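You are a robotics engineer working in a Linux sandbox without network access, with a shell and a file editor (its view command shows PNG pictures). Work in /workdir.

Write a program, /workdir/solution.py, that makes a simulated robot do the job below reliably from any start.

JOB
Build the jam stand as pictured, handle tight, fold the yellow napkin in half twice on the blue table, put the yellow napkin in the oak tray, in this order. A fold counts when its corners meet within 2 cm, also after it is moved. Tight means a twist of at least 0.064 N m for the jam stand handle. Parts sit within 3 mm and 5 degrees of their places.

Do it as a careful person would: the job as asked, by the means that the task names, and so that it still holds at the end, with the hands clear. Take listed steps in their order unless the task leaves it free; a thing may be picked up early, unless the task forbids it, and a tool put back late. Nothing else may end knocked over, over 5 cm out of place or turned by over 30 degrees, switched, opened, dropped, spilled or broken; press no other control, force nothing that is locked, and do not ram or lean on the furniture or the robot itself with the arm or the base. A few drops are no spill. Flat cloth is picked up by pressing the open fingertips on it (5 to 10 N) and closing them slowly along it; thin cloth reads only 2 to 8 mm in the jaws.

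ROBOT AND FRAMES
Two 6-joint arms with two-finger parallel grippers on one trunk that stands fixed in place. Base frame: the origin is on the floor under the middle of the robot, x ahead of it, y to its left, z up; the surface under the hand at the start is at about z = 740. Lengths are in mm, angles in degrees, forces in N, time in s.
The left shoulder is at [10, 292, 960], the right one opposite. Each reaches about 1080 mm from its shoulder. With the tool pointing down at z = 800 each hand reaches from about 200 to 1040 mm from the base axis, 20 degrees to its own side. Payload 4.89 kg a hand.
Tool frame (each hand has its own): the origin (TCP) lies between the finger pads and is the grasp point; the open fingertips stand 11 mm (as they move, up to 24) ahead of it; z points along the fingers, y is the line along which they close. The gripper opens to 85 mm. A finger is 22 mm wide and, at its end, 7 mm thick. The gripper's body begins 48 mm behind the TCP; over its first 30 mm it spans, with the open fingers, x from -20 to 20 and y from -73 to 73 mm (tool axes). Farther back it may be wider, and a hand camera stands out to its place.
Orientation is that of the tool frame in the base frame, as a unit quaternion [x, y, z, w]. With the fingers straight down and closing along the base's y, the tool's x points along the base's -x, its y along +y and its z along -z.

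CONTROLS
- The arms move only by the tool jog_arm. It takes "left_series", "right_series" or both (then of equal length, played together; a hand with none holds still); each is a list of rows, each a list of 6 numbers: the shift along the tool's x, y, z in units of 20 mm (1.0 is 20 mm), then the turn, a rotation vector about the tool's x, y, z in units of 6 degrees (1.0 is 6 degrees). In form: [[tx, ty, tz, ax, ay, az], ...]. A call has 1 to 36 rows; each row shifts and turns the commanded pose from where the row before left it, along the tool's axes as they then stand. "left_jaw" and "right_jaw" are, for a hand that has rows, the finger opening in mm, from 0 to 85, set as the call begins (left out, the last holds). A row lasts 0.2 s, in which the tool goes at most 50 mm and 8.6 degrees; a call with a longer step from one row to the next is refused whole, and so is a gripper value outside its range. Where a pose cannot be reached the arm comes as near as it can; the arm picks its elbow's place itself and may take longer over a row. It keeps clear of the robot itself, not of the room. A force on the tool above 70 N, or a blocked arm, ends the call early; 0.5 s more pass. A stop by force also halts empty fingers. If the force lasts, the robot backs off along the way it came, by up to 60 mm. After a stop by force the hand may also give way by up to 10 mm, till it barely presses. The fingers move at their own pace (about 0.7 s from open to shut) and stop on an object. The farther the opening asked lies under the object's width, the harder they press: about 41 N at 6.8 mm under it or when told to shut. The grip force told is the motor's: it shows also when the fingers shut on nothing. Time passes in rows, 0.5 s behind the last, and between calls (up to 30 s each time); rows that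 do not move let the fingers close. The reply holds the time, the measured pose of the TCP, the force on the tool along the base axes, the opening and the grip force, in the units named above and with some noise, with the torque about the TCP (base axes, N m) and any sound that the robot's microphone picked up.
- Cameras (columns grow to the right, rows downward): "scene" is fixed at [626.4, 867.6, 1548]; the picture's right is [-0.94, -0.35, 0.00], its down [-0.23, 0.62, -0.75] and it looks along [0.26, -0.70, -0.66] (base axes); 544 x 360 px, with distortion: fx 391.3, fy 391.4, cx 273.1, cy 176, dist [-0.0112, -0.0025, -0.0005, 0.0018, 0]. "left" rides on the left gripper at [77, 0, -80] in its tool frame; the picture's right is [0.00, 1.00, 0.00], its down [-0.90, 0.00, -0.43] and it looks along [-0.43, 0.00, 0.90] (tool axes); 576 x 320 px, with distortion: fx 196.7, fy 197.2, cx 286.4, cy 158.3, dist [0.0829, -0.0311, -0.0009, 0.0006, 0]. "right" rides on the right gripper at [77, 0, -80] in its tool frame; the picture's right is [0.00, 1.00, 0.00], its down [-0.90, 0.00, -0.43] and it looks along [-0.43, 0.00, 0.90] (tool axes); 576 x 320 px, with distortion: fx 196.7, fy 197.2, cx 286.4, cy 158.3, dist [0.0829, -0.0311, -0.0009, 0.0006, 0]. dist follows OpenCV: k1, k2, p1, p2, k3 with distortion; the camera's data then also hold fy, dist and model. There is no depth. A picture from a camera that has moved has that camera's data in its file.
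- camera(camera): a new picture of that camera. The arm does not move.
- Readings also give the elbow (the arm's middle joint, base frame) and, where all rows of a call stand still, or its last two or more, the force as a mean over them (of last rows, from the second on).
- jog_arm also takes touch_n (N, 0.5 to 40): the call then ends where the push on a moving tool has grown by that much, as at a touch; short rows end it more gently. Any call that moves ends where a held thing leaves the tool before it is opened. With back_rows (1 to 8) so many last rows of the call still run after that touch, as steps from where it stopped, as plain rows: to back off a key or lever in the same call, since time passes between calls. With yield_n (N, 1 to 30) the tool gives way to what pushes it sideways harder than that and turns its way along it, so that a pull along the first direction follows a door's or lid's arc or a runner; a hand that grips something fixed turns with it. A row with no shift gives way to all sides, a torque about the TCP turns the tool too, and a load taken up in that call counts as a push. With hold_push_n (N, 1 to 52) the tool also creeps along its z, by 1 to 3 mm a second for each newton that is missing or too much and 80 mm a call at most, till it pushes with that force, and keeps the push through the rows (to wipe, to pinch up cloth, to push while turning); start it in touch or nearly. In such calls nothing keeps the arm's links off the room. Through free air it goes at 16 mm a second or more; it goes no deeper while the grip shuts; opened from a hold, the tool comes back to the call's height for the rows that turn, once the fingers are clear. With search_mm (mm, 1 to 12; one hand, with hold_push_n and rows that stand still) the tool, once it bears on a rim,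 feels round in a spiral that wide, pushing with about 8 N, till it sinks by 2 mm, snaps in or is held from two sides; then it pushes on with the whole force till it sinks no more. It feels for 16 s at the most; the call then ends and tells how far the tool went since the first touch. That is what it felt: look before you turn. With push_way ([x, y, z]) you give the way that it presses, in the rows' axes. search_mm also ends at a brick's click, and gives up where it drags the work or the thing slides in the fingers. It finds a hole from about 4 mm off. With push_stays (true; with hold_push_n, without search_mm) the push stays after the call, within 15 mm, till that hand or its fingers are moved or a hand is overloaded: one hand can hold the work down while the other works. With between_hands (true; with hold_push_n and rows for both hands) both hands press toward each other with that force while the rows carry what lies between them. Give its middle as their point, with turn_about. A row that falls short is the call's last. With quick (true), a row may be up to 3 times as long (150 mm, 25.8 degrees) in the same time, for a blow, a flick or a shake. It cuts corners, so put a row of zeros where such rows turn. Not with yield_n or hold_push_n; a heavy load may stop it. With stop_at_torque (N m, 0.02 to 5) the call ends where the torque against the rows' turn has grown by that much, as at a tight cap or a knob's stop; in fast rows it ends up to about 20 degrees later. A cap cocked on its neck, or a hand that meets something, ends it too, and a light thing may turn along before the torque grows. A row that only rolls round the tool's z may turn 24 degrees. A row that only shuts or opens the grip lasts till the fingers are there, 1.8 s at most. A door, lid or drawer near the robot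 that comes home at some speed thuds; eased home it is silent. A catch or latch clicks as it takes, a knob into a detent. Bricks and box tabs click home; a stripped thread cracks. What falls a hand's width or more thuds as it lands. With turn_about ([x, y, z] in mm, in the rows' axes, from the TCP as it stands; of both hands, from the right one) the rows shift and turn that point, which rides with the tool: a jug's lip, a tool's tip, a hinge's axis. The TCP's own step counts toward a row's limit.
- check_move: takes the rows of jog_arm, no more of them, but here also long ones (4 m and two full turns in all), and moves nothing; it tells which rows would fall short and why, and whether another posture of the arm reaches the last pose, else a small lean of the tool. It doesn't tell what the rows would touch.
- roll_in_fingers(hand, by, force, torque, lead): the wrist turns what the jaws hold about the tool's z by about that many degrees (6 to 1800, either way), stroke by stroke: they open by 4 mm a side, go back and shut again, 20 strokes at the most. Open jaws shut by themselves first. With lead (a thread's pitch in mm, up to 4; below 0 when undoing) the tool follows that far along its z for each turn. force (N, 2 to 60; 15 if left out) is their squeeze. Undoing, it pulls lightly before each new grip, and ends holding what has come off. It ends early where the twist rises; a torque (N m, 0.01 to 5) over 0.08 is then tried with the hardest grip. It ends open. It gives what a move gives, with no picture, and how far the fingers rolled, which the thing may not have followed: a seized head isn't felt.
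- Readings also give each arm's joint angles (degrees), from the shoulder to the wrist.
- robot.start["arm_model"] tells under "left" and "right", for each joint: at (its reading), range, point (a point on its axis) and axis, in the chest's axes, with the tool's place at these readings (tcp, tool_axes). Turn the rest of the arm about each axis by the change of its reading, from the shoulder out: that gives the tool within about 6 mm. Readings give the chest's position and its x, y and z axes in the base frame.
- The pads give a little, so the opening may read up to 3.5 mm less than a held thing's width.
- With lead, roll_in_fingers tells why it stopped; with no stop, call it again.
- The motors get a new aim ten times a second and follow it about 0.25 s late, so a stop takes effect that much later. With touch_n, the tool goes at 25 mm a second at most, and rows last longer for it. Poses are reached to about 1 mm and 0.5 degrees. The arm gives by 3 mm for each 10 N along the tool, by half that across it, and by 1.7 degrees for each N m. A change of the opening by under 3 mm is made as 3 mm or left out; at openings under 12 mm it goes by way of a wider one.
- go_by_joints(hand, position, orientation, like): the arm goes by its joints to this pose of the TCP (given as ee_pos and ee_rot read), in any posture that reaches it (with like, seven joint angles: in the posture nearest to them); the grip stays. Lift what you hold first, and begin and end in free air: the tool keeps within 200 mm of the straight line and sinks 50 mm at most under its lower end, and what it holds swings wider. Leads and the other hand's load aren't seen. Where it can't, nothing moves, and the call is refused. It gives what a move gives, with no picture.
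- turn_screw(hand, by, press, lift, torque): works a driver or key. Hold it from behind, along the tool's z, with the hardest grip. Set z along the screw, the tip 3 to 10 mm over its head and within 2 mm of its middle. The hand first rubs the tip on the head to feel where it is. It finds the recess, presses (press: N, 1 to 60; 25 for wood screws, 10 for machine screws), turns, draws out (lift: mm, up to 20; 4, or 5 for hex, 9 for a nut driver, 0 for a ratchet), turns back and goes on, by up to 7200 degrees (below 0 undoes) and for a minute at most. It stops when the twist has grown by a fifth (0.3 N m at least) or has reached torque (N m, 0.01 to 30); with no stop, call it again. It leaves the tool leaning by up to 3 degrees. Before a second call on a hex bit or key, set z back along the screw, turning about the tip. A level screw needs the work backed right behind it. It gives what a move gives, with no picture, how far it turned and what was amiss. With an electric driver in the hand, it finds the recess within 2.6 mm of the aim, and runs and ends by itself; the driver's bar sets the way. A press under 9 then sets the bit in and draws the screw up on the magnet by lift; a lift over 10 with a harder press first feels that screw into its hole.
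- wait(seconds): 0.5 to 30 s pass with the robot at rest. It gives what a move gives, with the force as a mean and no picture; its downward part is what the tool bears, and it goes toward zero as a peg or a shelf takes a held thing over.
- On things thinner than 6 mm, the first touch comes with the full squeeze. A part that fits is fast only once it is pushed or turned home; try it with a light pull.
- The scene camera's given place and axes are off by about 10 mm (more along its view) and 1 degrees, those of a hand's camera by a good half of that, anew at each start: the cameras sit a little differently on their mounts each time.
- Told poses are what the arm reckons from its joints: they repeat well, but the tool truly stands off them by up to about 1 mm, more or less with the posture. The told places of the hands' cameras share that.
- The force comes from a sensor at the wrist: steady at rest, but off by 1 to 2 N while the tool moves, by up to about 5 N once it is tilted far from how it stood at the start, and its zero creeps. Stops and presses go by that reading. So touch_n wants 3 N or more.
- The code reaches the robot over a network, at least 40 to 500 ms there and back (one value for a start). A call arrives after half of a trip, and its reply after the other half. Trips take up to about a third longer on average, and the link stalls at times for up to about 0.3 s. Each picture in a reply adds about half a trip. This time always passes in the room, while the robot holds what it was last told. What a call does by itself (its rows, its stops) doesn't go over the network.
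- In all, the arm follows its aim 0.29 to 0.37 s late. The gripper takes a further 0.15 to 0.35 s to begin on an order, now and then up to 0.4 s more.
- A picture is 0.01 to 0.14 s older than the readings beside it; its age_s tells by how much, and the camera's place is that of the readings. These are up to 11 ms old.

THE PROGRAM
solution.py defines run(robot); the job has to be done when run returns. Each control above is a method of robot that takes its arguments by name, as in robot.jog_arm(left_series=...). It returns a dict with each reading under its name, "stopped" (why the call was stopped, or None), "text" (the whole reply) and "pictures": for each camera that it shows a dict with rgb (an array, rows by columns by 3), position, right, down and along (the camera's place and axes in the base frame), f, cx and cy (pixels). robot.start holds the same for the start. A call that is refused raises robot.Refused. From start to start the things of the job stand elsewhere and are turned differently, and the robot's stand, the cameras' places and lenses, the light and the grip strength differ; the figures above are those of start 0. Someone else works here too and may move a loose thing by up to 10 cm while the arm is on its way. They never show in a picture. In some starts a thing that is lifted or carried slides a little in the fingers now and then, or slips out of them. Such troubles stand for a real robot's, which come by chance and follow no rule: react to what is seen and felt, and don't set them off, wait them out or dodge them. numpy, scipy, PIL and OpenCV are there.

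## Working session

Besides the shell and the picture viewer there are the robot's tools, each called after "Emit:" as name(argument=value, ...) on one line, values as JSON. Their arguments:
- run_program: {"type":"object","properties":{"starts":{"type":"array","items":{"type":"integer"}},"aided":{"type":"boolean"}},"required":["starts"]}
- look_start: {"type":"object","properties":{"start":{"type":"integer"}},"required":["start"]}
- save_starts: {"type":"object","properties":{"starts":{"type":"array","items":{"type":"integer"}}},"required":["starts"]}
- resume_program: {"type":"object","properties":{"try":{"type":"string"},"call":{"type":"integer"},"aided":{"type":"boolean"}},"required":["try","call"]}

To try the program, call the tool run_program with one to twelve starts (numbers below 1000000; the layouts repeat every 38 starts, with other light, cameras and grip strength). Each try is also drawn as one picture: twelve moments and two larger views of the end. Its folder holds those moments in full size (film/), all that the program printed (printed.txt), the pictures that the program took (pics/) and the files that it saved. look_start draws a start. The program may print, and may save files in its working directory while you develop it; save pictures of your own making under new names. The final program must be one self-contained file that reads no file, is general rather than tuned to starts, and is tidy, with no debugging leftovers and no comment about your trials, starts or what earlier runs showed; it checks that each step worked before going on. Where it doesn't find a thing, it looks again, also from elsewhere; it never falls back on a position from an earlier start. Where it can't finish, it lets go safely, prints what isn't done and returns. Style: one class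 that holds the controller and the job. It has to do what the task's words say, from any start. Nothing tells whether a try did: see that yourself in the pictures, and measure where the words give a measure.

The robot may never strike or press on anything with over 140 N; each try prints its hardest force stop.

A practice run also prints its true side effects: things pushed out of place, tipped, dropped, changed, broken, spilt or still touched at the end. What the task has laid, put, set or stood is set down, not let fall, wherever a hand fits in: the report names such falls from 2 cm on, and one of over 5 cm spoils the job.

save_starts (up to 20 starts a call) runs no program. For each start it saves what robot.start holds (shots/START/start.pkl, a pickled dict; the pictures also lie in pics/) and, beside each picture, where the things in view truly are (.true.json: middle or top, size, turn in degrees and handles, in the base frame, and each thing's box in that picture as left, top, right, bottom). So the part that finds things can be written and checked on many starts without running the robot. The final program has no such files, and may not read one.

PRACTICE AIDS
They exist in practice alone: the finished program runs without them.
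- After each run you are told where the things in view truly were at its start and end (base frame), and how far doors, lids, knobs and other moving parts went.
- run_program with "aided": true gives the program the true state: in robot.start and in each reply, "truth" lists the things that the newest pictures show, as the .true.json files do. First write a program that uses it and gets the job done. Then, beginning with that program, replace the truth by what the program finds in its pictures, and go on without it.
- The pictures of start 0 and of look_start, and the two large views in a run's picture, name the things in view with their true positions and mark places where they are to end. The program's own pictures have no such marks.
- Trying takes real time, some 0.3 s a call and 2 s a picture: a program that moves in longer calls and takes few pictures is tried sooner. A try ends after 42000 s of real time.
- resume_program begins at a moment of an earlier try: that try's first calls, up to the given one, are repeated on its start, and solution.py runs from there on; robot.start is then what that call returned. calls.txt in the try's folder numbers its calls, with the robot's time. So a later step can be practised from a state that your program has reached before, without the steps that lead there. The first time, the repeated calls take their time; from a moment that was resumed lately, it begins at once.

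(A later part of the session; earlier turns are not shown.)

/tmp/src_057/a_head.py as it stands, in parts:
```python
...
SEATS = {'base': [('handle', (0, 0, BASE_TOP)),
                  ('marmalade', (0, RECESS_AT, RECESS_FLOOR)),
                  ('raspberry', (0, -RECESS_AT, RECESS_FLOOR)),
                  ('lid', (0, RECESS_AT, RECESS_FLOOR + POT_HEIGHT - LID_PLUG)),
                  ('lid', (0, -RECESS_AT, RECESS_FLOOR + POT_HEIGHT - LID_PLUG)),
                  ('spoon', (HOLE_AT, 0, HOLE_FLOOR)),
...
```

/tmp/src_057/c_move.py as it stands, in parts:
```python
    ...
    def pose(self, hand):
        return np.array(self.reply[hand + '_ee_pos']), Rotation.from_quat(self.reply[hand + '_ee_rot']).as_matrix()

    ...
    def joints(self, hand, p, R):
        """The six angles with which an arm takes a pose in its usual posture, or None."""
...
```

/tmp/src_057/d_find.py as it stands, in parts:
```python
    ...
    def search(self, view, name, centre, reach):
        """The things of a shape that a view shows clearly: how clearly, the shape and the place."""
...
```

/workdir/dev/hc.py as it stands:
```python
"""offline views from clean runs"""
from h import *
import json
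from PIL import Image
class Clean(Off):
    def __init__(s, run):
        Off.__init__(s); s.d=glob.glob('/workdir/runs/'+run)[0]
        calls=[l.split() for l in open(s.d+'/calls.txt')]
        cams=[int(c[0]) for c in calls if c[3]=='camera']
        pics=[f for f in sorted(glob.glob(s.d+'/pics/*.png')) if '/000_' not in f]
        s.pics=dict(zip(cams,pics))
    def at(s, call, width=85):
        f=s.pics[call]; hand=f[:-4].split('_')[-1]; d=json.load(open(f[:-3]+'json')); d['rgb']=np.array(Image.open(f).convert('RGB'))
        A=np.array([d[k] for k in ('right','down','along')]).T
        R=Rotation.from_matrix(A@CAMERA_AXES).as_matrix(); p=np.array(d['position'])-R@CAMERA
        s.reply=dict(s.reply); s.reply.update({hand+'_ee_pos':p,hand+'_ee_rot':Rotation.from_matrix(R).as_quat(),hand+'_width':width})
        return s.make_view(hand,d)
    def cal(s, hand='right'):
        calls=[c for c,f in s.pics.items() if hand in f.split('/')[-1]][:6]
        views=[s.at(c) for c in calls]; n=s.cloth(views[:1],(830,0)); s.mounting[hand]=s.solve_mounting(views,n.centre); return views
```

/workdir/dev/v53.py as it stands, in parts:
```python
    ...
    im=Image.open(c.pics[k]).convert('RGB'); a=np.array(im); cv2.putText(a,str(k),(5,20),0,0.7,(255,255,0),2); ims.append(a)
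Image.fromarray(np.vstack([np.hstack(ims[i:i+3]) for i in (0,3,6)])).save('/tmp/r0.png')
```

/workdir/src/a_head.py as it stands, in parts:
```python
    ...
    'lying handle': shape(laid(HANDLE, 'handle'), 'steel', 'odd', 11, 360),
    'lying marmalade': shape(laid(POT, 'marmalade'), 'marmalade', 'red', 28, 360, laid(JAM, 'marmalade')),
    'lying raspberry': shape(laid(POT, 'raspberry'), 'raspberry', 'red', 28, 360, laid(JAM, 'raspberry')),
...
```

Emit:
run_program(starts=[3060,3061,3062,3063,3064,3065,3066,3067,3068,3069,3070,3071])

```text
start 3060: the program ran to its end; ended at 535 s after 206 calls; force stops 0; side effects: none; picture: runs/057_start3060/film.png
truly, at the start (base frame, mm): jam stand base middle [674.0, -304.0, 755.0], turned -84.0 degrees; marmalade pot middle [790.0, -214.0, 770.0], turned -81.0 degrees; jam pot lid middle [877.0, -287.0, 754.0], turned -96.0 degrees; raspberry jam pot middle [781.0, -313.0, 770.0], turned -88.0 degrees; jam pot lid middle [868.0, -368.0, 754.0], turned -96.0 degrees; jam spoon middle [824.0, -443.0, 804.0], turned -107.0 degrees; jam spoon middle [874.0, -459.0, 804.0], turned -107.0 degrees; jam stand handle middle [999.0, -288.0, 751.0], turned 161.0 degrees; yellow napkin middle [835.0, 25.0, 741.0], its own corners [[637.0, 177.0, 741.0], [679.0, -172.0, 741.0], [1034.0, -129.0, 741.0], [991.0, 221.0, 741.0]], 99% lying open; blue table top [960.0, 20.0, 740.0], turned -90.0 degrees; napkin tray top [874.0, 410.0, 745.0], turned -108.0 degrees
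truly, at the end (base frame, mm): jam stand base middle [674.0, -305.0, 755.0], turned -85.0 degrees; marmalade pot middle [669.0, -252.0, 783.0], turned -121.0 degrees; jam pot lid middle [679.0, -358.0, 821.0], turned -44.0 degrees; raspberry jam pot middle [679.0, -359.0, 783.0], turned -38.0 degrees; jam pot lid middle [669.0, -253.0, 821.0], turned -134.0 degrees; jam spoon middle [705.0, -302.0, 804.0], turned -84.0 degrees; jam spoon middle [642.0, -308.0, 804.0], turned -84.0 degrees; jam stand handle middle [674.0, -305.0, 820.0], turned -26.0 degrees; yellow napkin middle [872.0, 410.0, 748.0], its own corners [[977.0, 468.0, 747.0], [979.0, 465.0, 747.0], [979.0, 466.0, 748.0], [977.0, 468.0, 746.0]], 26% lying open; blue table top [960.0, 20.0, 740.0], turned -90.0 degrees; napkin tray top [874.0, 410.0, 745.0], turned -108.0 degrees; spoon block middle [849.0, -451.0, 751.0], turned -107.0 degrees; oak tray middle [874.0, 410.0, 757.0], turned -108.0 degrees
The jam stand is built, and the napkin lies folded in the tray.

start 3061: the program ran to its end; ended at 547 s after 217 calls; force stops 0; side effects: none; picture: runs/057_start3061/film.png
truly, at the start (base frame, mm): jam stand base middle [687.0, -285.0, 755.0], turned -90.0 degrees; marmalade pot middle [795.0, -232.0, 770.0], turned -98.0 degrees; jam pot lid middle [877.0, -202.0, 754.0], turned -101.0 degrees; raspberry jam pot middle [801.0, -328.0, 770.0], turned -104.0 degrees; jam pot lid middle [891.0, -363.0, 754.0], turned -89.0 degrees; jam spoon middle [859.0, -445.0, 804.0], turned -94.0 degrees; jam spoon middle [911.0, -449.0, 804.0], turned -94.0 degrees; jam stand handle middle [999.0, -300.0, 751.0], turned -152.0 degrees; yellow napkin middle [835.0, 25.0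, 741.0], its own corners [[637.0, 177.0, 741.0], [679.0, -172.0, 741.0], [1034.0, -129.0, 741.0], [991.0, 221.0, 741.0]], 99% lying open; blue table top [960.0, 20.0, 740.0], turned -90.0 degrees; napkin tray top [861.0, 433.0, 745.0], turned -93.0 degrees; oak tray middle [861.0, 433.0, 757.0], turned -93.0 degrees; spoon block middle [885.0, -447.0, 751.0], turned -94.0 degrees
truly, at the end (base frame, mm): jam stand base middle [686.0, -285.0, 755.0], turned -90.0 degrees; marmalade pot middle [686.0, -231.0, 783.0], turned -100.0 degrees; jam pot lid middle [686.0, -232.0, 821.0], turned -146.0 degrees; raspberry jam pot middle [686.0, -338.0, 783.0], turned -59.0 degrees; jam pot lid middle [686.0, -338.0, 821.0], turned -31.0 degrees; jam spoon middle [718.0, -284.0, 804.0], turned -90.0 degrees; jam spoon middle [655.0, -285.0, 804.0], turned -90.0 degrees; jam stand handle middle [686.0, -285.0, 820.0], turned -38.0 degrees; yellow napkin middle [859.0, 437.0, 748.0], its own corners [[951.0, 516.0, 747.0], [949.0, 515.0, 748.0], [949.0, 515.0, 749.0], [952.0, 517.0, 746.0]], 26% lying open; blue table top [960.0, 20.0, 740.0], turned -90.0 degrees; napkin tray top [861.0, 433.0, 745.0], turned -93.0 degrees; oak tray middle [861.0, 433.0, 757.0], turned -93.0 degrees; spoon block middle [885.0, -447.0, 751.0], turned -94.0 degrees
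The jam stand is built, and the napkin lies folded in the tray.

start 3062: the program ran to its end; ended at 505 s after 208 calls; force stops 0; side effects: none; picture: runs/057_start3062/film.png
truly, at the start (base frame, mm): jam stand base middle [673.0, -327.0, 755.0], turned -88.0 degrees; marmalade pot middle [841.0, -190.0, 770.0], turned -82.0 degrees; jam pot lid middle [922.0, -282.0, 754.0], turned -94.0 degrees; raspberry jam pot middle [784.0, -272.0, 770.0], turned -84.0 degrees; jam pot lid middle [929.0, -372.0, 754.0], turned -78.0 degrees; jam spoon middle [861.0, -450.0, 804.0], turned -113.0 degrees; jam spoon middle [909.0, -471.0, 804.0], turned -113.0 degrees; jam stand handle middle [1013.0, -258.0, 751.0], turned -157.0 degrees; yellow napkin middle [835.0, 25.0, 741.0], its own corners [[637.0, 177.0, 741.0], [679.0, -172.0, 741.0], [1034.0, -129.0, 741.0], [991.0, 221.0, 741.0]], 99% lying open; blue table top [960.0, 20.0, 740.0], turned -90.0 degrees; napkin tray top [877.0, 423.0, 745.0], turned -83.0 degrees; spoon block middle [885.0, -461.0, 751.0], turned -113.0 degrees
truly, at the end (base frame, mm): jam stand base middle [674.0, -327.0, 755.0], turned -88.0 degrees; marmalade pot middle [672.0, -273.0, 783.0], turned -124.0 degrees; jam pot lid middle [672.0, -273.0, 821.0], turned -136.0 degrees; raspberry jam pot middle [677.0, -381.0, 783.0], turned -51.0 degrees; jam pot lid middle [676.0, -380.0, 821.0], turned -1.0 degrees; jam spoon middle [706.0, -326.0, 804.0], turned -87.0 degrees; jam spoon middle [642.0, -328.0, 804.0], turned -88.0 degrees; jam stand handle middle [674.0, -327.0, 820.0], turned -41.0 degrees; yellow napkin middle [869.0, 429.0, 747.0], its own corners [[952.0, 521.0, 746.0], [943.0,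 520.0, 748.0], [943.0, 520.0, 749.0], [951.0, 523.0, 746.0]], 26% lying open; blue table top [960.0, 20.0, 740.0], turned -90.0 degrees; napkin tray top [877.0, 423.0, 745.0], turned -83.0 degrees; oak tray middle [877.0, 423.0, 757.0], turned -83.0 degrees; spoon block middle [885.0, -461.0, 751.0], turned -113.0 degrees
The jam stand is built, and the napkin lies folded in the tray.

start 3063: the program ran to its end; ended at 745 s after 245 calls; force stops 0; side effects: none; picture: runs/057_start3063/film.png
truly, at the start (base frame, mm): jam stand base middle [685.0, -300.0, 755.0], turned -86.0 degrees; marmalade pot middle [787.0, -220.0, 770.0], turned -102.0 degrees; jam pot lid middle [933.0, -283.0, 754.0], turned -102.0 degrees; raspberry jam pot middle [799.0, -309.0, 770.0], turned -100.0 degrees; jam pot lid middle [878.0, -363.0, 754.0], turned -97.0 degrees; jam spoon middle [901.0, -460.0, 804.0], turned -67.0 degrees; jam spoon middle [949.0, -439.0, 804.0], turned -67.0 degrees; jam stand handle middle [1011.0, -234.0, 751.0], turned -173.0 degrees; yellow napkin middle [835.0, 25.0, 741.0], its own corners [[637.0, 177.0, 741.0], [679.0, -172.0, 741.0], [1034.0, -129.0, 741.0], [991.0, 221.0, 741.0]], 99% lying open; blue table top [960.0, 20.0, 740.0], turned -90.0 degrees; napkin tray top [867.0, 418.0, 745.0], turned -91.0 degrees
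truly, at the end (base frame, mm): jam stand base middle [685.0, -300.0, 755.0], turned -86.0 degrees; marmalade pot middle [681.0, -247.0, 783.0], turned -143.0 degrees; jam pot lid middle [689.0, -354.0, 821.0], turned -52.0 degrees; raspberry jam pot middle [689.0, -354.0, 783.0], turned -50.0 degrees; jam pot lid middle [682.0, -248.0, 821.0], turned -137.0 degrees; jam spoon middle [717.0, -298.0, 804.0], turned -86.0 degrees; jam spoon middle [653.0, -302.0, 804.0], turned -86.0 degrees; jam stand handle middle [685.0, -300.0, 820.0], turned -105.0 degrees; yellow napkin middle [863.0, 419.0, 747.0], its own corners [[955.0, 499.0, 747.0], [950.0, 500.0, 748.0], [950.0, 500.0, 749.0], [956.0, 501.0, 746.0]], 26% lying open; blue table top [960.0, 20.0, 740.0], turned -90.0 degrees; napkin tray top [867.0, 418.0, 745.0], turned -91.0 degrees; oak tray middle [867.0, 418.0, 757.0], turned -91.0 degrees
The jam stand is built, and the napkin lies folded in the tray.

start 3064: the program ran to its end; ended at 522 s after 204 calls; force stops 0; side effects: none; picture: runs/057_start3064/film.png
truly, at the start (base frame, mm): jam stand base middle [676.0, -272.0, 755.0], turned -89.0 degrees; marmalade pot middle [817.0, -197.0, 770.0], turned -103.0 degrees; jam pot lid middle [920.0, -274.0, 754.0], turned -124.0 degrees; raspberry jam pot middle [780.0, -317.0, 770.0], turned -84.0 degrees; jam pot lid middle [947.0, -402.0, 754.0], turned -105.0 degrees; jam spoon middle [801.0, -457.0, 804.0], turned -104.0 degrees; jam spoon middle [852.0, -469.0, 804.0], turned -104.0 degrees; jam stand handle middle [1067.0, -205.0, 751.0], turned 175.0 degrees; yellow napkin middle [835.0, 25.0, 741.0], its own corners [[637.0, 177.0, 741.0], [679.0, -172.0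, 741.0], [1034.0, -129.0, 741.0], [991.0, 221.0, 741.0]], 99% lying open; blue table top [960.0, 20.0, 740.0], turned -90.0 degrees; napkin tray top [902.0, 364.0, 745.0], turned -87.0 degrees; spoon block middle [827.0, -463.0, 751.0], turned -104.0 degrees
truly, at the end (base frame, mm): jam stand base middle [675.0, -272.0, 755.0], turned -89.0 degrees; marmalade pot middle [675.0, -219.0, 783.0], turned -147.0 degrees; jam pot lid middle [675.0, -219.0, 821.0], turned -168.0 degrees; raspberry jam pot middle [676.0, -326.0, 783.0], turned -38.0 degrees; jam pot lid middle [677.0, -326.0, 821.0], turned -74.0 degrees; jam spoon middle [707.0, -272.0, 804.0], turned -89.0 degrees; jam spoon middle [643.0, -272.0, 804.0], turned -89.0 degrees; jam stand handle middle [675.0, -272.0, 820.0], turned -52.0 degrees; yellow napkin middle [900.0, 369.0, 747.0], its own corners [[983.0, 457.0, 747.0], [978.0, 458.0, 747.0], [979.0, 457.0, 749.0], [984.0, 458.0, 746.0]], 26% lying open; blue table top [960.0, 20.0, 740.0], turned -90.0 degrees; napkin tray top [902.0, 364.0, 745.0], turned -87.0 degrees; spoon block middle [827.0, -463.0, 751.0], turned -104.0 degrees; oak tray middle [902.0, 364.0, 757.0], turned -87.0 degrees
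The jam stand is built, and the napkin lies folded in the tray.

start 3065: the program ran to its end; ended at 577 s after 210 calls; force stops 0; side effects: none; picture: runs/057_start3065/film.png
truly, at the start (base frame, mm): jam stand base middle [688.0, -285.0, 755.0], turned -86.0 degrees; marmalade pot middle [848.0, -191.0, 770.0], turned -78.0 degrees; jam pot lid middle [950.0, -192.0, 754.0], turned -118.0 degrees; raspberry jam pot middle [785.0, -313.0, 770.0], turned -89.0 degrees; jam pot lid middle [953.0, -389.0, 754.0], turned -76.0 degrees; jam spoon middle [760.0, -450.0, 804.0], turned -67.0 degrees; jam spoon middle [808.0, -430.0, 804.0], turned -67.0 degrees; jam stand handle middle [1042.0, -276.0, 751.0], turned 175.0 degrees; yellow napkin middle [835.0, 25.0, 741.0], its own corners [[637.0, 177.0, 741.0], [679.0, -172.0, 741.0], [1034.0, -129.0, 741.0], [991.0, 221.0, 741.0]], 99% lying open; blue table top [960.0, 20.0, 740.0], turned -90.0 degrees; napkin tray top [910.0, 413.0, 745.0], turned -83.0 degrees; spoon block middle [784.0, -440.0, 751.0], turned -67.0 degrees
truly, at the end (base frame, mm): jam stand base middle [688.0, -285.0, 755.0], turned -86.0 degrees; marmalade pot middle [683.0, -232.0, 783.0], turned -119.0 degrees; jam pot lid middle [683.0, -232.0, 821.0], turned -174.0 degrees; raspberry jam pot middle [692.0, -338.0, 783.0], turned -39.0 degrees; jam pot lid middle [692.0, -337.0, 821.0], turned -27.0 degrees; jam spoon middle [720.0, -282.0, 804.0], turned -86.0 degrees; jam spoon middle [656.0, -287.0, 804.0], turned -86.0 degrees; jam stand handle middle [688.0, -285.0, 820.0], turned -36.0 degrees; yellow napkin middle [909.0, 415.0, 748.0], its own corners [[986.0, 509.0, 747.0], [983.0, 508.0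, 748.0], [984.0, 508.0, 749.0], [986.0, 510.0, 746.0]], 26% lying open; blue table top [960.0, 20.0, 740.0], turned -90.0 degrees; napkin tray top [910.0, 413.0, 745.0], turned -83.0 degrees; spoon block middle [784.0, -440.0, 751.0], turned -67.0 degrees; oak tray middle [910.0, 413.0, 757.0], turned -83.0 degrees
The jam stand is built, and the napkin lies folded in the tray.

start 3066: the program ran to its end; ended at 601 s after 221 calls; force stops 0; side effects: none; picture: runs/057_start3066/film.png
truly, at the start (base frame, mm): jam stand base middle [701.0, -286.0, 755.0], turned -88.0 degrees; marmalade pot middle [842.0, -196.0, 770.0], turned -85.0 degrees; jam pot lid middle [914.0, -285.0, 754.0], turned -86.0 degrees; raspberry jam pot middle [798.0, -344.0, 770.0], turned -88.0 degrees; jam pot lid middle [899.0, -364.0, 754.0], turned -90.0 degrees; jam spoon middle [783.0, -450.0, 804.0], turned -83.0 degrees; jam spoon middle [835.0, -444.0, 804.0], turned -83.0 degrees; jam stand handle middle [986.0, -272.0, 751.0], turned -167.0 degrees; yellow napkin middle [835.0, 25.0, 741.0], its own corners [[637.0, 177.0, 741.0], [679.0, -172.0, 741.0], [1034.0, -129.0, 741.0], [991.0, 221.0, 741.0]], 99% lying open; blue table top [960.0, 20.0, 740.0], turned -90.0 degrees; napkin tray top [919.0, 419.0, 745.0], turned -107.0 degrees; spoon block middle [809.0, -447.0, 751.0], turned -83.0 degrees
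truly, at the end (base frame, mm): jam stand base middle [701.0, -286.0, 755.0], turned -88.0 degrees; marmalade pot middle [699.0, -233.0, 783.0], turned -128.0 degrees; jam pot lid middle [704.0, -340.0, 821.0], turned -43.0 degrees; raspberry jam pot middle [703.0, -340.0, 783.0], turned -60.0 degrees; jam pot lid middle [700.0, -233.0, 821.0], turned -133.0 degrees; jam spoon middle [733.0, -285.0, 804.0], turned -88.0 degrees; jam spoon middle [669.0, -287.0, 804.0], turned -88.0 degrees; jam stand handle middle [701.0, -286.0, 820.0], turned -32.0 degrees; yellow napkin middle [920.0, 416.0, 747.0], its own corners [[1026.0, 478.0, 747.0], [1017.0, 480.0, 748.0], [1017.0, 480.0, 749.0], [1026.0, 480.0, 746.0]], 26% lying open; blue table top [960.0, 20.0, 740.0], turned -90.0 degrees; napkin tray top [919.0, 419.0, 745.0], turned -107.0 degrees; spoon block middle [809.0, -447.0, 751.0], turned -83.0 degrees
The jam stand is built, and the napkin lies folded in the tray.

start 3067: the program ran to its end; ended at 551 s after 210 calls; force stops 0; side effects: none; picture: runs/057_start3067/film.png
truly, at the start (base frame, mm): jam stand base middle [664.0, -319.0, 755.0], turned -91.0 degrees; marmalade pot middle [786.0, -247.0, 770.0], turned -85.0 degrees; jam pot lid middle [885.0, -192.0, 754.0], turned -109.0 degrees; raspberry jam pot middle [789.0, -335.0, 770.0], turned -77.0 degrees; jam pot lid middle [880.0, -304.0, 754.0], turned -95.0 degrees; jam spoon middle [826.0, -436.0, 804.0], turned -98.0 degrees; jam spoon middle [878.0, -443.0, 804.0], turned -98.0 degrees; jam stand handle middle [979.0, -317.0, 751.0], turned -148.0 degrees; yellow napkin middle [835.0, 25.0, 741.0], its own corners [[637.0, 177.0, 741.0], [679.0,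 -172.0, 741.0], [1034.0, -129.0, 741.0], [991.0, 221.0, 741.0]], 99% lying open; blue table top [960.0, 20.0, 740.0], turned -90.0 degrees; napkin tray top [932.0, 404.0, 745.0], turned -89.0 degrees; spoon block middle [852.0, -440.0, 751.0], turned -98.0 degrees
truly, at the end (base frame, mm): jam stand base middle [664.0, -319.0, 755.0], turned -92.0 degrees; marmalade pot middle [665.0, -266.0, 783.0], turned -132.0 degrees; jam pot lid middle [663.0, -372.0, 821.0], turned -66.0 degrees; raspberry jam pot middle [662.0, -373.0, 783.0], turned -34.0 degrees; jam pot lid middle [665.0, -267.0, 821.0], turned -141.0 degrees; jam spoon middle [695.0, -320.0, 804.0], turned -91.0 degrees; jam spoon middle [632.0, -319.0, 804.0], turned -92.0 degrees; jam stand handle middle [664.0, -319.0, 820.0], turned -38.0 degrees; yellow napkin middle [934.0, 403.0, 747.0], its own corners [[1016.0, 494.0, 747.0], [1008.0, 491.0, 748.0], [1008.0, 491.0, 749.0], [1016.0, 494.0, 746.0]], 26% lying open; blue table top [960.0, 20.0, 740.0], turned -90.0 degrees; napkin tray top [932.0, 404.0, 745.0], turned -89.0 degrees; spoon block middle [852.0, -440.0, 751.0], turned -98.0 degrees
The jam stand is built, and the napkin lies folded in the tray.

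start 3068: the program ran to its end; ended at 536 s after 214 calls; force stops 0; side effects: none; picture: runs/057_start3068/film.png
truly, at the start (base frame, mm): jam stand base middle [675.0, -317.0, 755.0], turned -93.0 degrees; marmalade pot middle [851.0, -198.0, 770.0], turned -97.0 degrees; jam pot lid middle [870.0, -289.0, 754.0], turned -89.0 degrees; raspberry jam pot middle [773.0, -346.0, 770.0], turned -88.0 degrees; jam pot lid middle [949.0, -334.0, 754.0], turned -87.0 degrees; jam spoon middle [810.0, -446.0, 804.0], turned -108.0 degrees; jam spoon middle [860.0, -462.0, 804.0], turned -108.0 degrees; jam stand handle middle [1017.0, -272.0, 751.0], turned -171.0 degrees; yellow napkin middle [835.0, 25.0, 741.0], its own corners [[637.0, 177.0, 741.0], [679.0, -172.0, 741.0], [1034.0, -129.0, 741.0], [991.0, 221.0, 741.0]], 99% lying open; blue table top [960.0, 20.0, 740.0], turned -90.0 degrees; napkin tray top [904.0, 393.0, 745.0], turned -100.0 degrees
truly, at the end (base frame, mm): jam stand base middle [675.0, -317.0, 755.0], turned -94.0 degrees; marmalade pot middle [679.0, -264.0, 783.0], turned -146.0 degrees; jam pot lid middle [679.0, -265.0, 821.0], turned -139.0 degrees; raspberry jam pot middle [672.0, -371.0, 783.0], turned -48.0 degrees; jam pot lid middle [672.0, -370.0, 821.0], turned -46.0 degrees; jam spoon middle [707.0, -319.0, 804.0], turned -94.0 degrees; jam spoon middle [643.0, -315.0, 804.0], turned -94.0 degrees; jam stand handle middle [675.0, -317.0, 820.0], turned -36.0 degrees; yellow napkin middle [905.0, 396.0, 747.0], its own corners [[1005.0, 465.0, 747.0], [1002.0, 463.0, 748.0], [1002.0, 462.0, 748.0], [1006.0, 465.0, 746.0]], 26% lying open; blue table top [960.0, 20.0, 740.0], turned -90.0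 degrees; napkin tray top [904.0, 393.0, 745.0], turned -100.0 degrees; spoon block middle [835.0, -454.0, 751.0], turned -108.0 degrees; oak tray middle [904.0, 393.0, 757.0], turned -100.0 degrees
The jam stand is built, and the napkin lies folded in the tray.

start 3069: the program ran to its end; ended at 473 s after 147 calls; force stops 0; side effects: none; picture: runs/057_start3069/film.png
truly, at the start (base frame, mm): jam stand base middle [681.0, -335.0, 755.0], turned -99.0 degrees; marmalade pot middle [822.0, -193.0, 770.0], turned -104.0 degrees; jam pot lid middle [901.0, -289.0, 754.0], turned -106.0 degrees; raspberry jam pot middle [806.0, -305.0, 770.0], turned -93.0 degrees; jam pot lid middle [938.0, -411.0, 754.0], turned -113.0 degrees; jam spoon middle [788.0, -445.0, 804.0], turned -75.0 degrees; jam spoon middle [839.0, -432.0, 804.0], turned -75.0 degrees; jam stand handle middle [1039.0, -230.0, 751.0], turned 161.0 degrees; yellow napkin middle [835.0, 25.0, 741.0], its own corners [[637.0, 177.0, 741.0], [679.0, -172.0, 741.0], [1034.0, -129.0, 741.0], [991.0, 221.0, 741.0]], 99% lying open; blue table top [960.0, 20.0, 740.0], turned -90.0 degrees; napkin tray top [879.0, 435.0, 745.0], turned -81.0 degrees; spoon block middle [814.0, -439.0, 751.0], turned -75.0 degrees
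truly, at the end (base frame, mm): jam stand base middle [650.0, -429.0, 755.0], turned -83.0 degrees; marmalade pot middle [903.0, -206.0, 768.0], turned 179.0 degrees; jam pot lid middle [901.0, -289.0, 754.0], turned -106.0 degrees; raspberry jam pot middle [806.0, -305.0, 770.0], turned -93.0 degrees; jam pot lid middle [938.0, -411.0, 754.0], turned -113.0 degrees; jam spoon middle [788.0, -445.0, 804.0], turned -75.0 degrees; jam spoon middle [839.0, -432.0, 804.0], turned -75.0 degrees; jam stand handle middle [650.0, -429.0, 820.0], turned -14.0 degrees; yellow napkin middle [835.0, 25.0, 741.0], its own corners [[637.0, 177.0, 741.0], [679.0, -172.0, 741.0], [1034.0, -129.0, 741.0], [991.0, 221.0, 741.0]], 99% lying open; blue table top [960.0, 20.0, 740.0], turned -90.0 degrees; napkin tray top [879.0, 435.0, 745.0], turned -81.0 degrees; spoon block middle [814.0, -439.0, 751.0], turned -75.0 degrees; oak tray middle [879.0, 435.0, 757.0], turned -81.0 degrees
Not done: building the jam stand, the first fold, the second fold, laying the napkin in the tray (the right hand did not get to its aim).

start 3070: the program ran to its end; ended at 559 s after 219 calls; force stops 0; side effects: none; picture: runs/057_start3070/film.png
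truly, at the start (base frame, mm): jam stand base middle [679.0, -302.0, 755.0], turned -93.0 degrees; marmalade pot middle [800.0, -234.0, 770.0], turned -84.0 degrees; jam pot lid middle [897.0, -285.0, 754.0], turned -109.0 degrees; raspberry jam pot middle [803.0, -331.0, 770.0], turned -84.0 degrees; jam pot lid middle [951.0, -395.0, 754.0], turned -92.0 degrees; jam spoon middle [797.0, -455.0, 804.0], turned -74.0 degrees; jam spoon middle [847.0, -441.0, 804.0], turned -74.0 degrees; jam stand handle middle [1028.0, -241.0, 751.0], turned -151.0 degrees; yellow napkin middle [835.0, 25.0, 741.0], its own corners [[637.0, 177.0, 741.0], [679.0, -172.0, 741.0], [1034.0, -129.0, 741.0], [991.0, 221.0, 741.0]], 99% lying open; blue table top [960.0, 20.0, 740.0], turned -90.0 degrees; napkin tray top [918.0, 399.0, 745.0], turned -106.0 degrees; spoon block middle [822.0, -448.0, 751.0], turned -74.0 degrees
truly, at the end (base frame, mm): jam stand base middle [677.0, -301.0, 755.0], turned -93.0 degrees; marmalade pot middle [680.0, -248.0, 783.0], turned -132.0 degrees; jam pot lid middle [679.0, -249.0, 821.0], turned -157.0 degrees; raspberry jam pot middle [674.0, -355.0, 783.0], turned -56.0 degrees; jam pot lid middle [674.0, -354.0, 821.0], turned -64.0 degrees; jam spoon middle [709.0, -303.0, 804.0], turned -93.0 degrees; jam spoon middle [646.0, -300.0, 804.0], turned -93.0 degrees; jam stand handle middle [677.0, -301.0, 820.0], turned -48.0 degrees; yellow napkin middle [915.0, 404.0, 747.0], its own corners [[1024.0, 461.0, 747.0], [1014.0, 465.0, 748.0], [1014.0, 465.0, 749.0], [1024.0, 463.0, 746.0]], 26% lying open; blue table top [960.0, 20.0, 740.0], turned -90.0 degrees; napkin tray top [918.0, 399.0, 745.0], turned -106.0 degrees; spoon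 block middle [822.0, -448.0, 751.0], turned -74.0 degrees
The jam stand is built, and the napkin lies folded in the tray.

start 3071: the program ran to its end; ended at 558 s after 223 calls; force stops 0; side effects: none; picture: runs/057_start3071/film.png
truly, at the start (base frame, mm): jam stand base middle [682.0, -317.0, 755.0], turned -95.0 degrees; marmalade pot middle [799.0, -213.0, 770.0], turned -93.0 degrees; jam pot lid middle [893.0, -269.0, 754.0], turned -84.0 degrees; raspberry jam pot middle [785.0, -324.0, 770.0], turned -101.0 degrees; jam pot lid middle [961.0, -383.0, 754.0], turned -111.0 degrees; jam spoon middle [866.0, -470.0, 804.0], turned -82.0 degrees; jam spoon middle [918.0, -463.0, 804.0], turned -82.0 degrees; jam stand handle middle [1032.0, -249.0, 751.0], turned 152.0 degrees; yellow napkin middle [835.0, 25.0, 741.0], its own corners [[637.0, 177.0, 741.0], [679.0, -172.0, 741.0], [1034.0, -129.0, 741.0], [991.0, 221.0, 741.0]], 99% lying open; blue table top [960.0, 20.0, 740.0], turned -90.0 degrees; napkin tray top [880.0, 383.0, 745.0], turned -83.0 degrees
truly, at the end (base frame, mm): jam stand base middle [682.0, -317.0, 755.0], turned -95.0 degrees; marmalade pot middle [688.0, -264.0, 783.0], turned -143.0 degrees; jam pot lid middle [687.0, -264.0, 821.0], turned -136.0 degrees; raspberry jam pot middle [678.0, -371.0, 783.0], turned -60.0 degrees; jam pot lid middle [678.0, -370.0, 821.0], turned -44.0 degrees; jam spoon middle [714.0, -320.0, 804.0], turned -96.0 degrees; jam spoon middle [650.0, -314.0, 804.0], turned -95.0 degrees; jam stand handle middle [682.0, -317.0, 820.0], turned -31.0 degrees; yellow napkin middle [872.0, 386.0, 748.0], its own corners [[944.0, 480.0, 747.0], [948.0, 481.0,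 748.0], [950.0, 480.0, 748.0], [944.0, 481.0, 746.0]], 25% lying open; blue table top [960.0, 20.0, 740.0], turned -90.0 degrees; napkin tray top [880.0, 383.0, 745.0], turned -83.0 degrees; oak tray middle [880.0, 383.0, 757.0], turned -83.0 degrees; spoon block middle [892.0, -466.0, 751.0], turned -82.0 degrees
The jam stand is built, and the napkin lies folded in the tray.
```

```bash
cd /workdir; cmp solution.py /tmp/solution_057.py && echo same; awk '{printf "%s:%s:%s ", $1,$2,substr($4,1,4)}' runs/057_start3069/calls.txt; echo; echo; awk '{printf "%s:%s:%s ", $1,$2,substr($4,1,4)}' runs/057_start3063/calls.txt | cut -c1-1700; echo; for d in runs/057_*; do echo $d $(grep -c go_by_joints $d/calls.txt) $(grep -c roll_in $d/calls.txt); done
```

```text
same
1:2.9:jog_ 2:3.0:came 3:5.1:jog_ 4:5.2:came 5:8.2:jog_ 6:8.3:came 7:10.2:jog_ 8:10.3:came 9:13.3:jog_ 10:13.4:came 11:16.5:jog_ 12:16.6:came 13:19.6:jog_ 14:25.6:jog_ 15:25.7:came 16:42.0:jog_ 17:42.1:came 18:44.3:jog_ 19:48.0:jog_ 20:49.7:jog_ 21:51.4:jog_ 22:57.9:jog_ 23:58.0:came 24:59.8:jog_ 25:62.7:jog_ 26:64.4:jog_ 27:66.5:jog_ 28:67.8:jog_ 29:69.2:jog_ 30:70.5:jog_ 31:72.7:jog_ 32:74.4:jog_ 33:75.9:jog_ 34:80.8:jog_ 35:81.0:came 36:84.2:jog_ 37:84.3:came 38:89.1:jog_ 39:91.7:jog_ 40:93.0:jog_ 41:95.0:jog_ 42:97.1:jog_ 43:171.8:roll 44:173.5:jog_ 45:178.7:jog_ 46:183.6:jog_ 47:183.7:came 48:187.4:jog_ 49:187.6:came 50:191.2:jog_ 51:192.9:jog_ 52:194.4:jog_ 53:196.1:jog_ 54:197.9:jog_ 55:200.4:jog_ 56:202.6:go_b 57:206.2:jog_ 58:206.3:came 59:215.4:jog_ 60:215.5:came 61:220.3:jog_ 62:220.5:came 63:226.1:jog_ 64:226.2:came 65:232.9:jog_ 66:233.0:came 67:235.5:jog_ 68:241.4:jog_ 69:243.5:jog_ 70:245.2:jog_ 71:252.7:jog_ 72:254.0:jog_ 73:257.2:jog_ 74:259.0:jog_ 75:260.8:jog_ 76:265.6:jog_ 77:265.7:came 78:270.6:jog_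 79:270.7:came 80:275.2:jog_ 81:275.3:came 82:280.9:jog_ 83:281.1:came 84:288.2:jog_ 85:288.3:came 86:290.3:jog_ 87:292.0:jog_ 88:293.1:jog_ 89:296.0:go_b 90:299.1:jog_ 91:299.2:came 92:308.3:jog_ 93:308.4:came 94:313.2:jog_ 95:313.3:came 96:318.8:jog_ 97:318.9:came 98:326.4:jog_ 99:326.5:came 100:328.3:jog_ 101:330.1:jog_ 102:331.1:jog_ 103:333.9:go_b 104:337.9:jog_ 105:338.1:came 106:346.9:jog_ 107:346.9:came 108:353.2:jog_ 109:353.3:came 110:360.8:jog_ 111:360.9:came 112:365.3:jog_ 113:367.0:jog_ 114:369.4:jog_ 115:373.6:go_b 116:377.2:jog_ 117:377.3:came 118:387.1:jog_ 119:387.2:came 120:394.2:jog_ 121:394.3:came 122:398.6:jog_ 123:400.4:jog_ 124:402.8:jog_ 125:407.0:go_b 126:411.0:jog_ 127:411.1:came 128:420.5:jog_ 129:420.6:came 130:426.7:jog_ 131:426.8:came 132:430.4:jog_ 133:432.1:jog_ 134:434.5:jog_ 135:438.5:go_b 136:441.7:jog_ 137:441.8:came 138:450.5:jog_ 139:450.6:came 140:454.4:jog_ 141:454.5:came 142:460.1:jog_ 143:460.2:came 144:464.5:jog_ 145:466.2:jog_ 146:468.6:jog_ 147:472.9:go_b 

1:4.7:jog_ 2:5.1:came 3:7.6:jog_ 4:8.1:came 5:11.7:jog_ 6:12.1:came 7:14.4:jog_ 8:14.9:came 9:18.4:jog_ 10:18.9:came 11:22.4:jog_ 12:22.8:came 13:26.3:jog_ 14:32.8:jog_ 15:33.2:came 16:48.9:jog_ 17:49.4:came 18:52.1:jog_ 19:55.8:jog_ 20:57.8:jog_ 21:59.9:jog_ 22:62.5:jog_ 23:64.6:jog_ 24:67.3:jog_ 25:70.1:go_b 26:74.4:jog_ 27:74.9:came 28:87.8:jog_ 29:88.3:came 30:95.2:jog_ 31:95.8:came 32:103.9:jog_ 33:104.3:came 34:111.6:jog_ 35:112.0:came 36:119.6:jog_ 37:120.1:came 38:125.7:jog_ 39:127.6:jog_ 40:130.5:go_b 41:134.9:jog_ 42:135.4:came 43:149.0:jog_ 44:149.4:came 45:161.7:jog_ 46:162.3:came 47:171.5:jog_ 48:172.0:came 49:181.5:jog_ 50:182.0:came 51:184.6:jog_ 52:188.6:jog_ 53:190.8:jog_ 54:192.9:jog_ 55:199.3:jog_ 56:199.7:came 57:202.1:jog_ 58:205.0:jog_ 59:207.1:jog_ 60:210.0:jog_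 61:212.3:jog_ 62:214.2:jog_ 63:219.7:jog_ 64:220.2:came 65:223.8:jog_ 66:224.3:came 67:229.5:jog_ 68:232.4:jog_ 69:234.1:jog_ 70:236.5:jog_ 71:238.8:jog_ 72:314.6:roll 73:316.7:jog_ 74:322.0:jog_ 75:327.2:jog_ 76:327.7:came 77:331.9:jog_ 78:332.5:came 79:336.6:jog_ 80:339.0:jog_ 81:340.9:jog_ 82:345.4:jog_ 83:345.9:came 84:348.0:jog_ 85:350.5:jog_ 86:352.2:jog_ 87:353.9:jog_ 88:355.6:jog_ 89:357.4:jog_ 90:359.1:jog_ 91:361.9:jog_ 92:364.0:jog_ 93:366.0:jog_ 94:366.6:came 95:371.6:jog_ 96:372.1:came 97:376.3:jog_ 98:376.7:came 99:380.8:jog_ 100:383.0:jog_ 101:384.9:jog_ 102:389.5:jog_ 103:390.0:came 104:392.2:jog_ 105:394.7:jog_ 106:396.5:jog_ 107:398.2:jog_ 108:399.8:jog_ 109:401.7:jog_ 110:403.4:jog_ 111:406.1:jog_ 112:408.4:jog_ 113:410.4:jog_ 114:410.9:came 115:416.4:jog_ 116:416.9:came 117:421.6:jog_ 118:422.0:came 119:426.1:jog_ 120:428.4:jog_ 121:430.4:jog_ 122:436.4:jog_ 123:436.8:cam

runs/057_start3060 0 1
runs/057_start3061 1 1
runs/057_start3062 0 1
runs/057_start3063 2 1
runs/057_start3064 0 1
runs/057_start3065 0 1
runs/057_start3066 1 1
runs/057_start3067 0 1
runs/057_start3068 0 1
runs/057_start3069 7 1
runs/057_start3070 1 1
runs/057_start3071 1 1
```

View /workdir/runs/057_start3069/film.png

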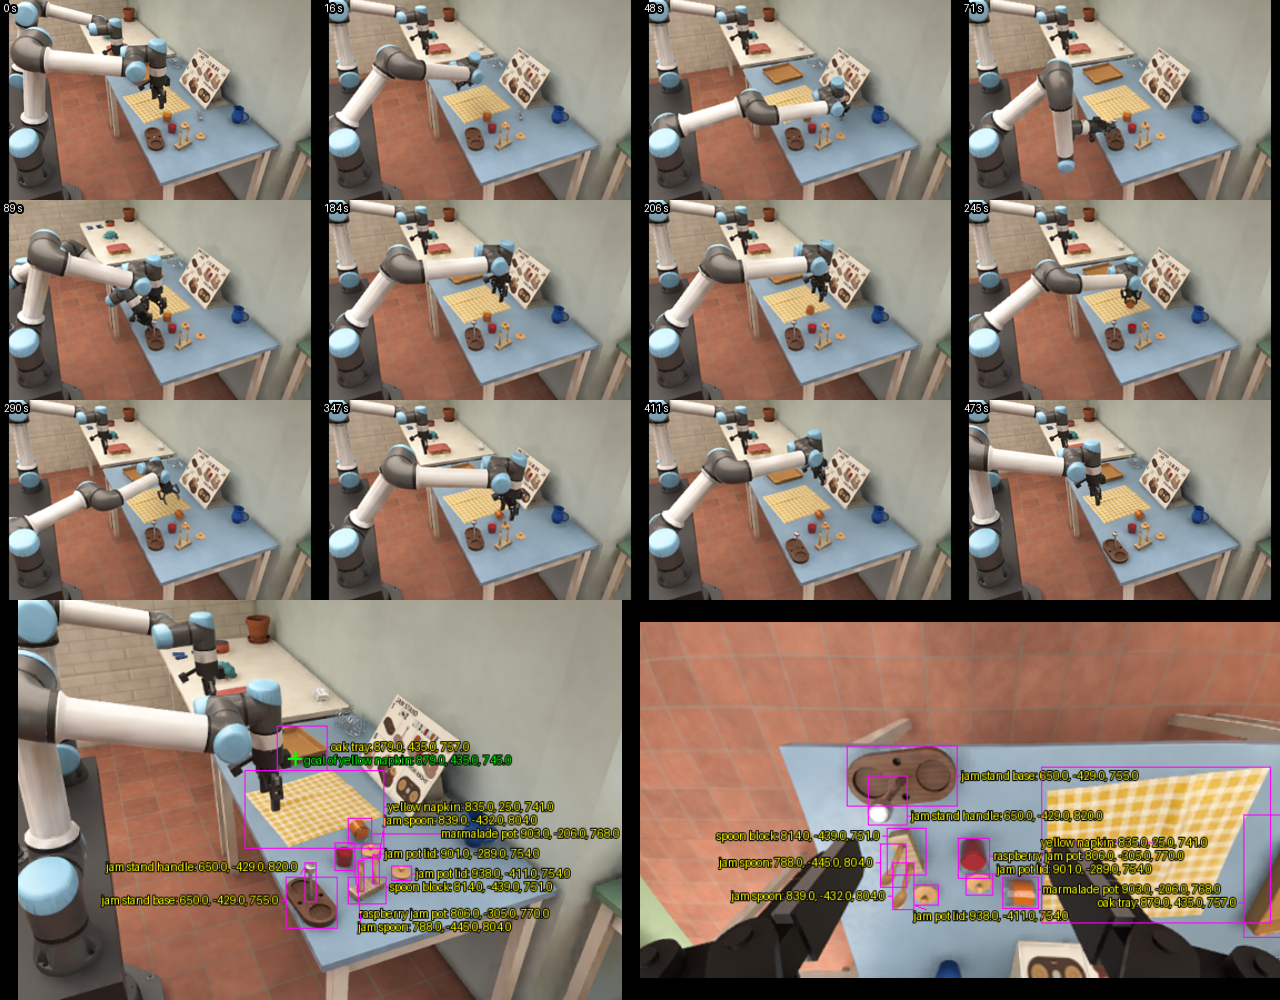

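```bash
cd /workdir/dev && cat > v59.py <<'E'
from hc import *
c=Clean('057_start3069')
ks=[49,58,64,66,77,83,85,91,99,105,107,109,111,117,119,121]
ims=[]
for k in ks:
    im=Image.open(c.pics[k]).convert('RGB'); a=np.array(im); cv2.putText(a,str(k),(5,25),0,0.9,(255,255,0),2); ims.append(cv2.resize(a,(480,267)))
Image.fromarray(np.vstack([np.hstack(ims[i:i+4]) for i in (0,4,8,12)])).save('/tmp/r0.png')
c.cal()
c.riders['base']=[SEATS['base'][0]]
for k in sorted(c.pics):
    if k<47: continue
    v=c.at(k); p,R=c.pose('right')
    b=c.search(v,'base',(680,-370),200); m=c.search(v,'lying marmalade',(860,-150),200)
    print(k,p.round(),'z',R[:,2].round(2),'x',R[:,0].round(2),'base',b and b[0][2].round(),'marm',m and m[0][2].round(), c.joints('right',p,R).round() if c.joints('right',p,R) is not None else None)
E
python v59.py
```

```text
47 [ 812. -340. 1009.] z [-0.14  0.   -0.99] x [-0.99  0.    0.14] base [ 682. -336.  740.  -10.] marm [ 820. -194.  740.   44.] [-4. 43. 49. 84. 90. -4.]
49 [ 823. -194.  857.] z [-0.  0. -1.] x [-0.71  0.71  0.  ] base [ 681. -335.  740.  -10.] marm [] [  7.  49.  62. 111.  90.  52.]
58 [ 811. -340. 1010.] z [-0.14  0.   -0.99] x [-0.99  0.    0.14] base [ 682. -336.  740.  -10.] marm [] [-4. 42. 50. 84. 90. -4.]
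60 [ 909. -400. 1017.] z [ 0.07 -0.   -1.  ] x [-1.    0.   -0.07] base [] marm [] [-8. 51. 36. 91. 90. -8.]
62 [ 786. -500. 1010.] z [-0.14 -0.   -0.99] x [-0.99  0.    0.14] base [ 681. -335.  740.  -10.] marm [ 870. -136.  740.   58.] [-16.  38.  56.  86.  92. -16.]
64 [ 889. -200. 1018.] z [ 0.14  0.   -0.99] x [-0.99  0.   -0.14] base [] marm [ 871. -135.  740.   58.] [ 6. 50. 39. 97. 91.  6.]
66 [ 879. -124.  862.] z [ 0. -0. -1.] x [-0.53 -0.85  0.  ] base [] marm [] [ 11.  61.  38.  99.  90. -47.]
77 [ 811. -339. 1010.] z [-0.14 -0.   -0.99] x [-0.99 -0.    0.14] base [ 682. -336.  740.  -10.] marm [] [-4. 42. 49. 84. 91. -4.]
79 [ 907. -400. 1017.] z [ 0.07  0.   -1.  ] x [-1.    0.   -0.07] base [] marm [] [-8. 50. 37. 91. 89. -8.]
81 [ 787. -500. 1010.] z [-0.14 -0.   -0.99] x [-0.99  0.    0.14] base [ 681. -336.  740.  -10.] marm [] [-16.  38.  56.  86.  92. -16.]
83 [ 888. -201. 1017.] z [ 0.14  0.   -0.99] x [-0.99  0.   -0.14] base [] marm [ 904. -202.  740.   88.] [ 6. 49. 40. 97. 91.  6.]
85 [ 888. -120.  833.] z [ 0.17 -0.71 -0.68] x [-0.22 -0.7   0.68] base [] marm [ 904. -201.  740.  -92.] [ 23.  79.  15.  84. 136. -55.]
91 [ 810. -340. 1008.] z [-0.14  0.   -0.99] x [-0.99  0.    0.14] base [ 681. -336.  740.  -10.] marm [] [-4. 42. 49. 84. 91. -4.]
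93 [ 909. -400. 1018.] z [ 0.07 -0.   -1.  ] x [-1.    0.   -0.07] base [] marm [] [-8. 51. 35. 90. 89. -8.]
95 [ 786. -500. 1009.] z [-0.14  0.   -0.99] x [-0.99  0.    0.14] base [ 681. -336.  740.  -10.] marm [] [-16.  38.  57.  87.  92. -16.]
97 [ 889. -199. 1017.] z [ 0.14 -0.   -0.99] x [-0.99 -0.   -0.14] base [] marm [ 904. -201.  740.   88.] [ 6. 50. 39. 97. 91.  6.]
99 [ 889. -119.  832.] z [ 0.17 -0.71 -0.69] x [-0.22 -0.7   0.67] base [] marm [ 904. -201.  740.  -92.] [ 23.  81.  12.  82. 136. -54.]
105 [ 909. -399. 1019.] z [ 0.07  0.   -1.  ] x [-1.    0.   -0.07] base [] marm [] [-8. 51. 35. 90. 89. -8.]
107 [ 786. -501. 1009.] z [-0.14  0.   -0.99] x [-0.99 -0.    0.14] base [ 681. -336.  740.  -10.] marm [ 904. -202.  740.   89.] [-16.  38.  57.  87.  92. -16.]
109 [ 888. -200. 1017.] z [ 0.14  0.   -0.99] x [-0.99  0.   -0.14] base [] marm [ 904. -201.  740.   88.] [ 6. 49. 40. 97. 91.  6.]
111 [ 889. -120.  832.] z [ 0.18 -0.72 -0.67] x [-0.22 -0.7   0.68] base [] marm [] [ 23.  80.  14.  84. 137. -55.]
117 [ 785. -501. 1010.] z [-0.14 -0.   -0.99] x [-0.99  0.    0.14] base [ 665. -431.  740.   -4.] marm [ 904. -202.  740.   88.] [-16.  38.  57.  87.  92. -16.]
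119 [ 890. -200. 1017.] z [ 0.14 -0.   -0.99] x [-0.99  0.   -0.14] base [] marm [ 904. -201.  740.   88.] [ 6. 50. 39. 96. 91.  6.]
121 [ 889. -120.  832.] z [ 0.17 -0.71 -0.68] x [-0.22 -0.7   0.68] base [] marm [ 904. -201.  740.  -92.] [ 23.  79.  15.  84. 136. -55.]
127 [ 888. -200. 1017.] z [ 0.14  0.   -0.99] x [-0.99  0.   -0.14] base [] marm [ 904. -201.  740.   88.] [ 6. 49. 40. 97. 91.  6.]
129 [ 747. -201. 1010.] z [-0.14 -0.   -0.99] x [-0.99 -0.    0.14] base [ 661. -430.  740.   -1.] marm [ 904. -201.  740.  -92.] [ 7. 36. 59. 87. 89.  6.]
131 [ 903. -283.  835.] z [ 0.02  0.71 -0.7 ] x [0.02 0.7  0.71] base [] marm [] [-12.  60.  53. 103.  46.  76.]
137 [ 745. -199. 1007.] z [-0.14 -0.01 -0.99] x [-0.99  0.    0.14] base [ 660. -430.  740.   -1.] marm [ 904. -201.  740.  -91.] [ 7. 36. 60. 88. 89.  7.]
139 [ 807.  -40. 1017.] z [-0.  0. -1.] x [-1.  0.  0.] base [] marm [] [18. 53. 32. 84. 90. 18.]
141 [ 812. -340. 1010.] z [-0.14  0.   -0.99] x [-0.99 -0.    0.14] base [ 661. -430.  740.   -1.] marm [] [-4. 43. 49. 83. 90. -4.]
143 [ 888. -120.  832.] z [ 0.17 -0.71 -0.68] x [-0.22 -0.7   0.68] base [] marm [ 904. -202.  740.  -92.] [ 23.  79.  15.  85. 136. -55.]
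```

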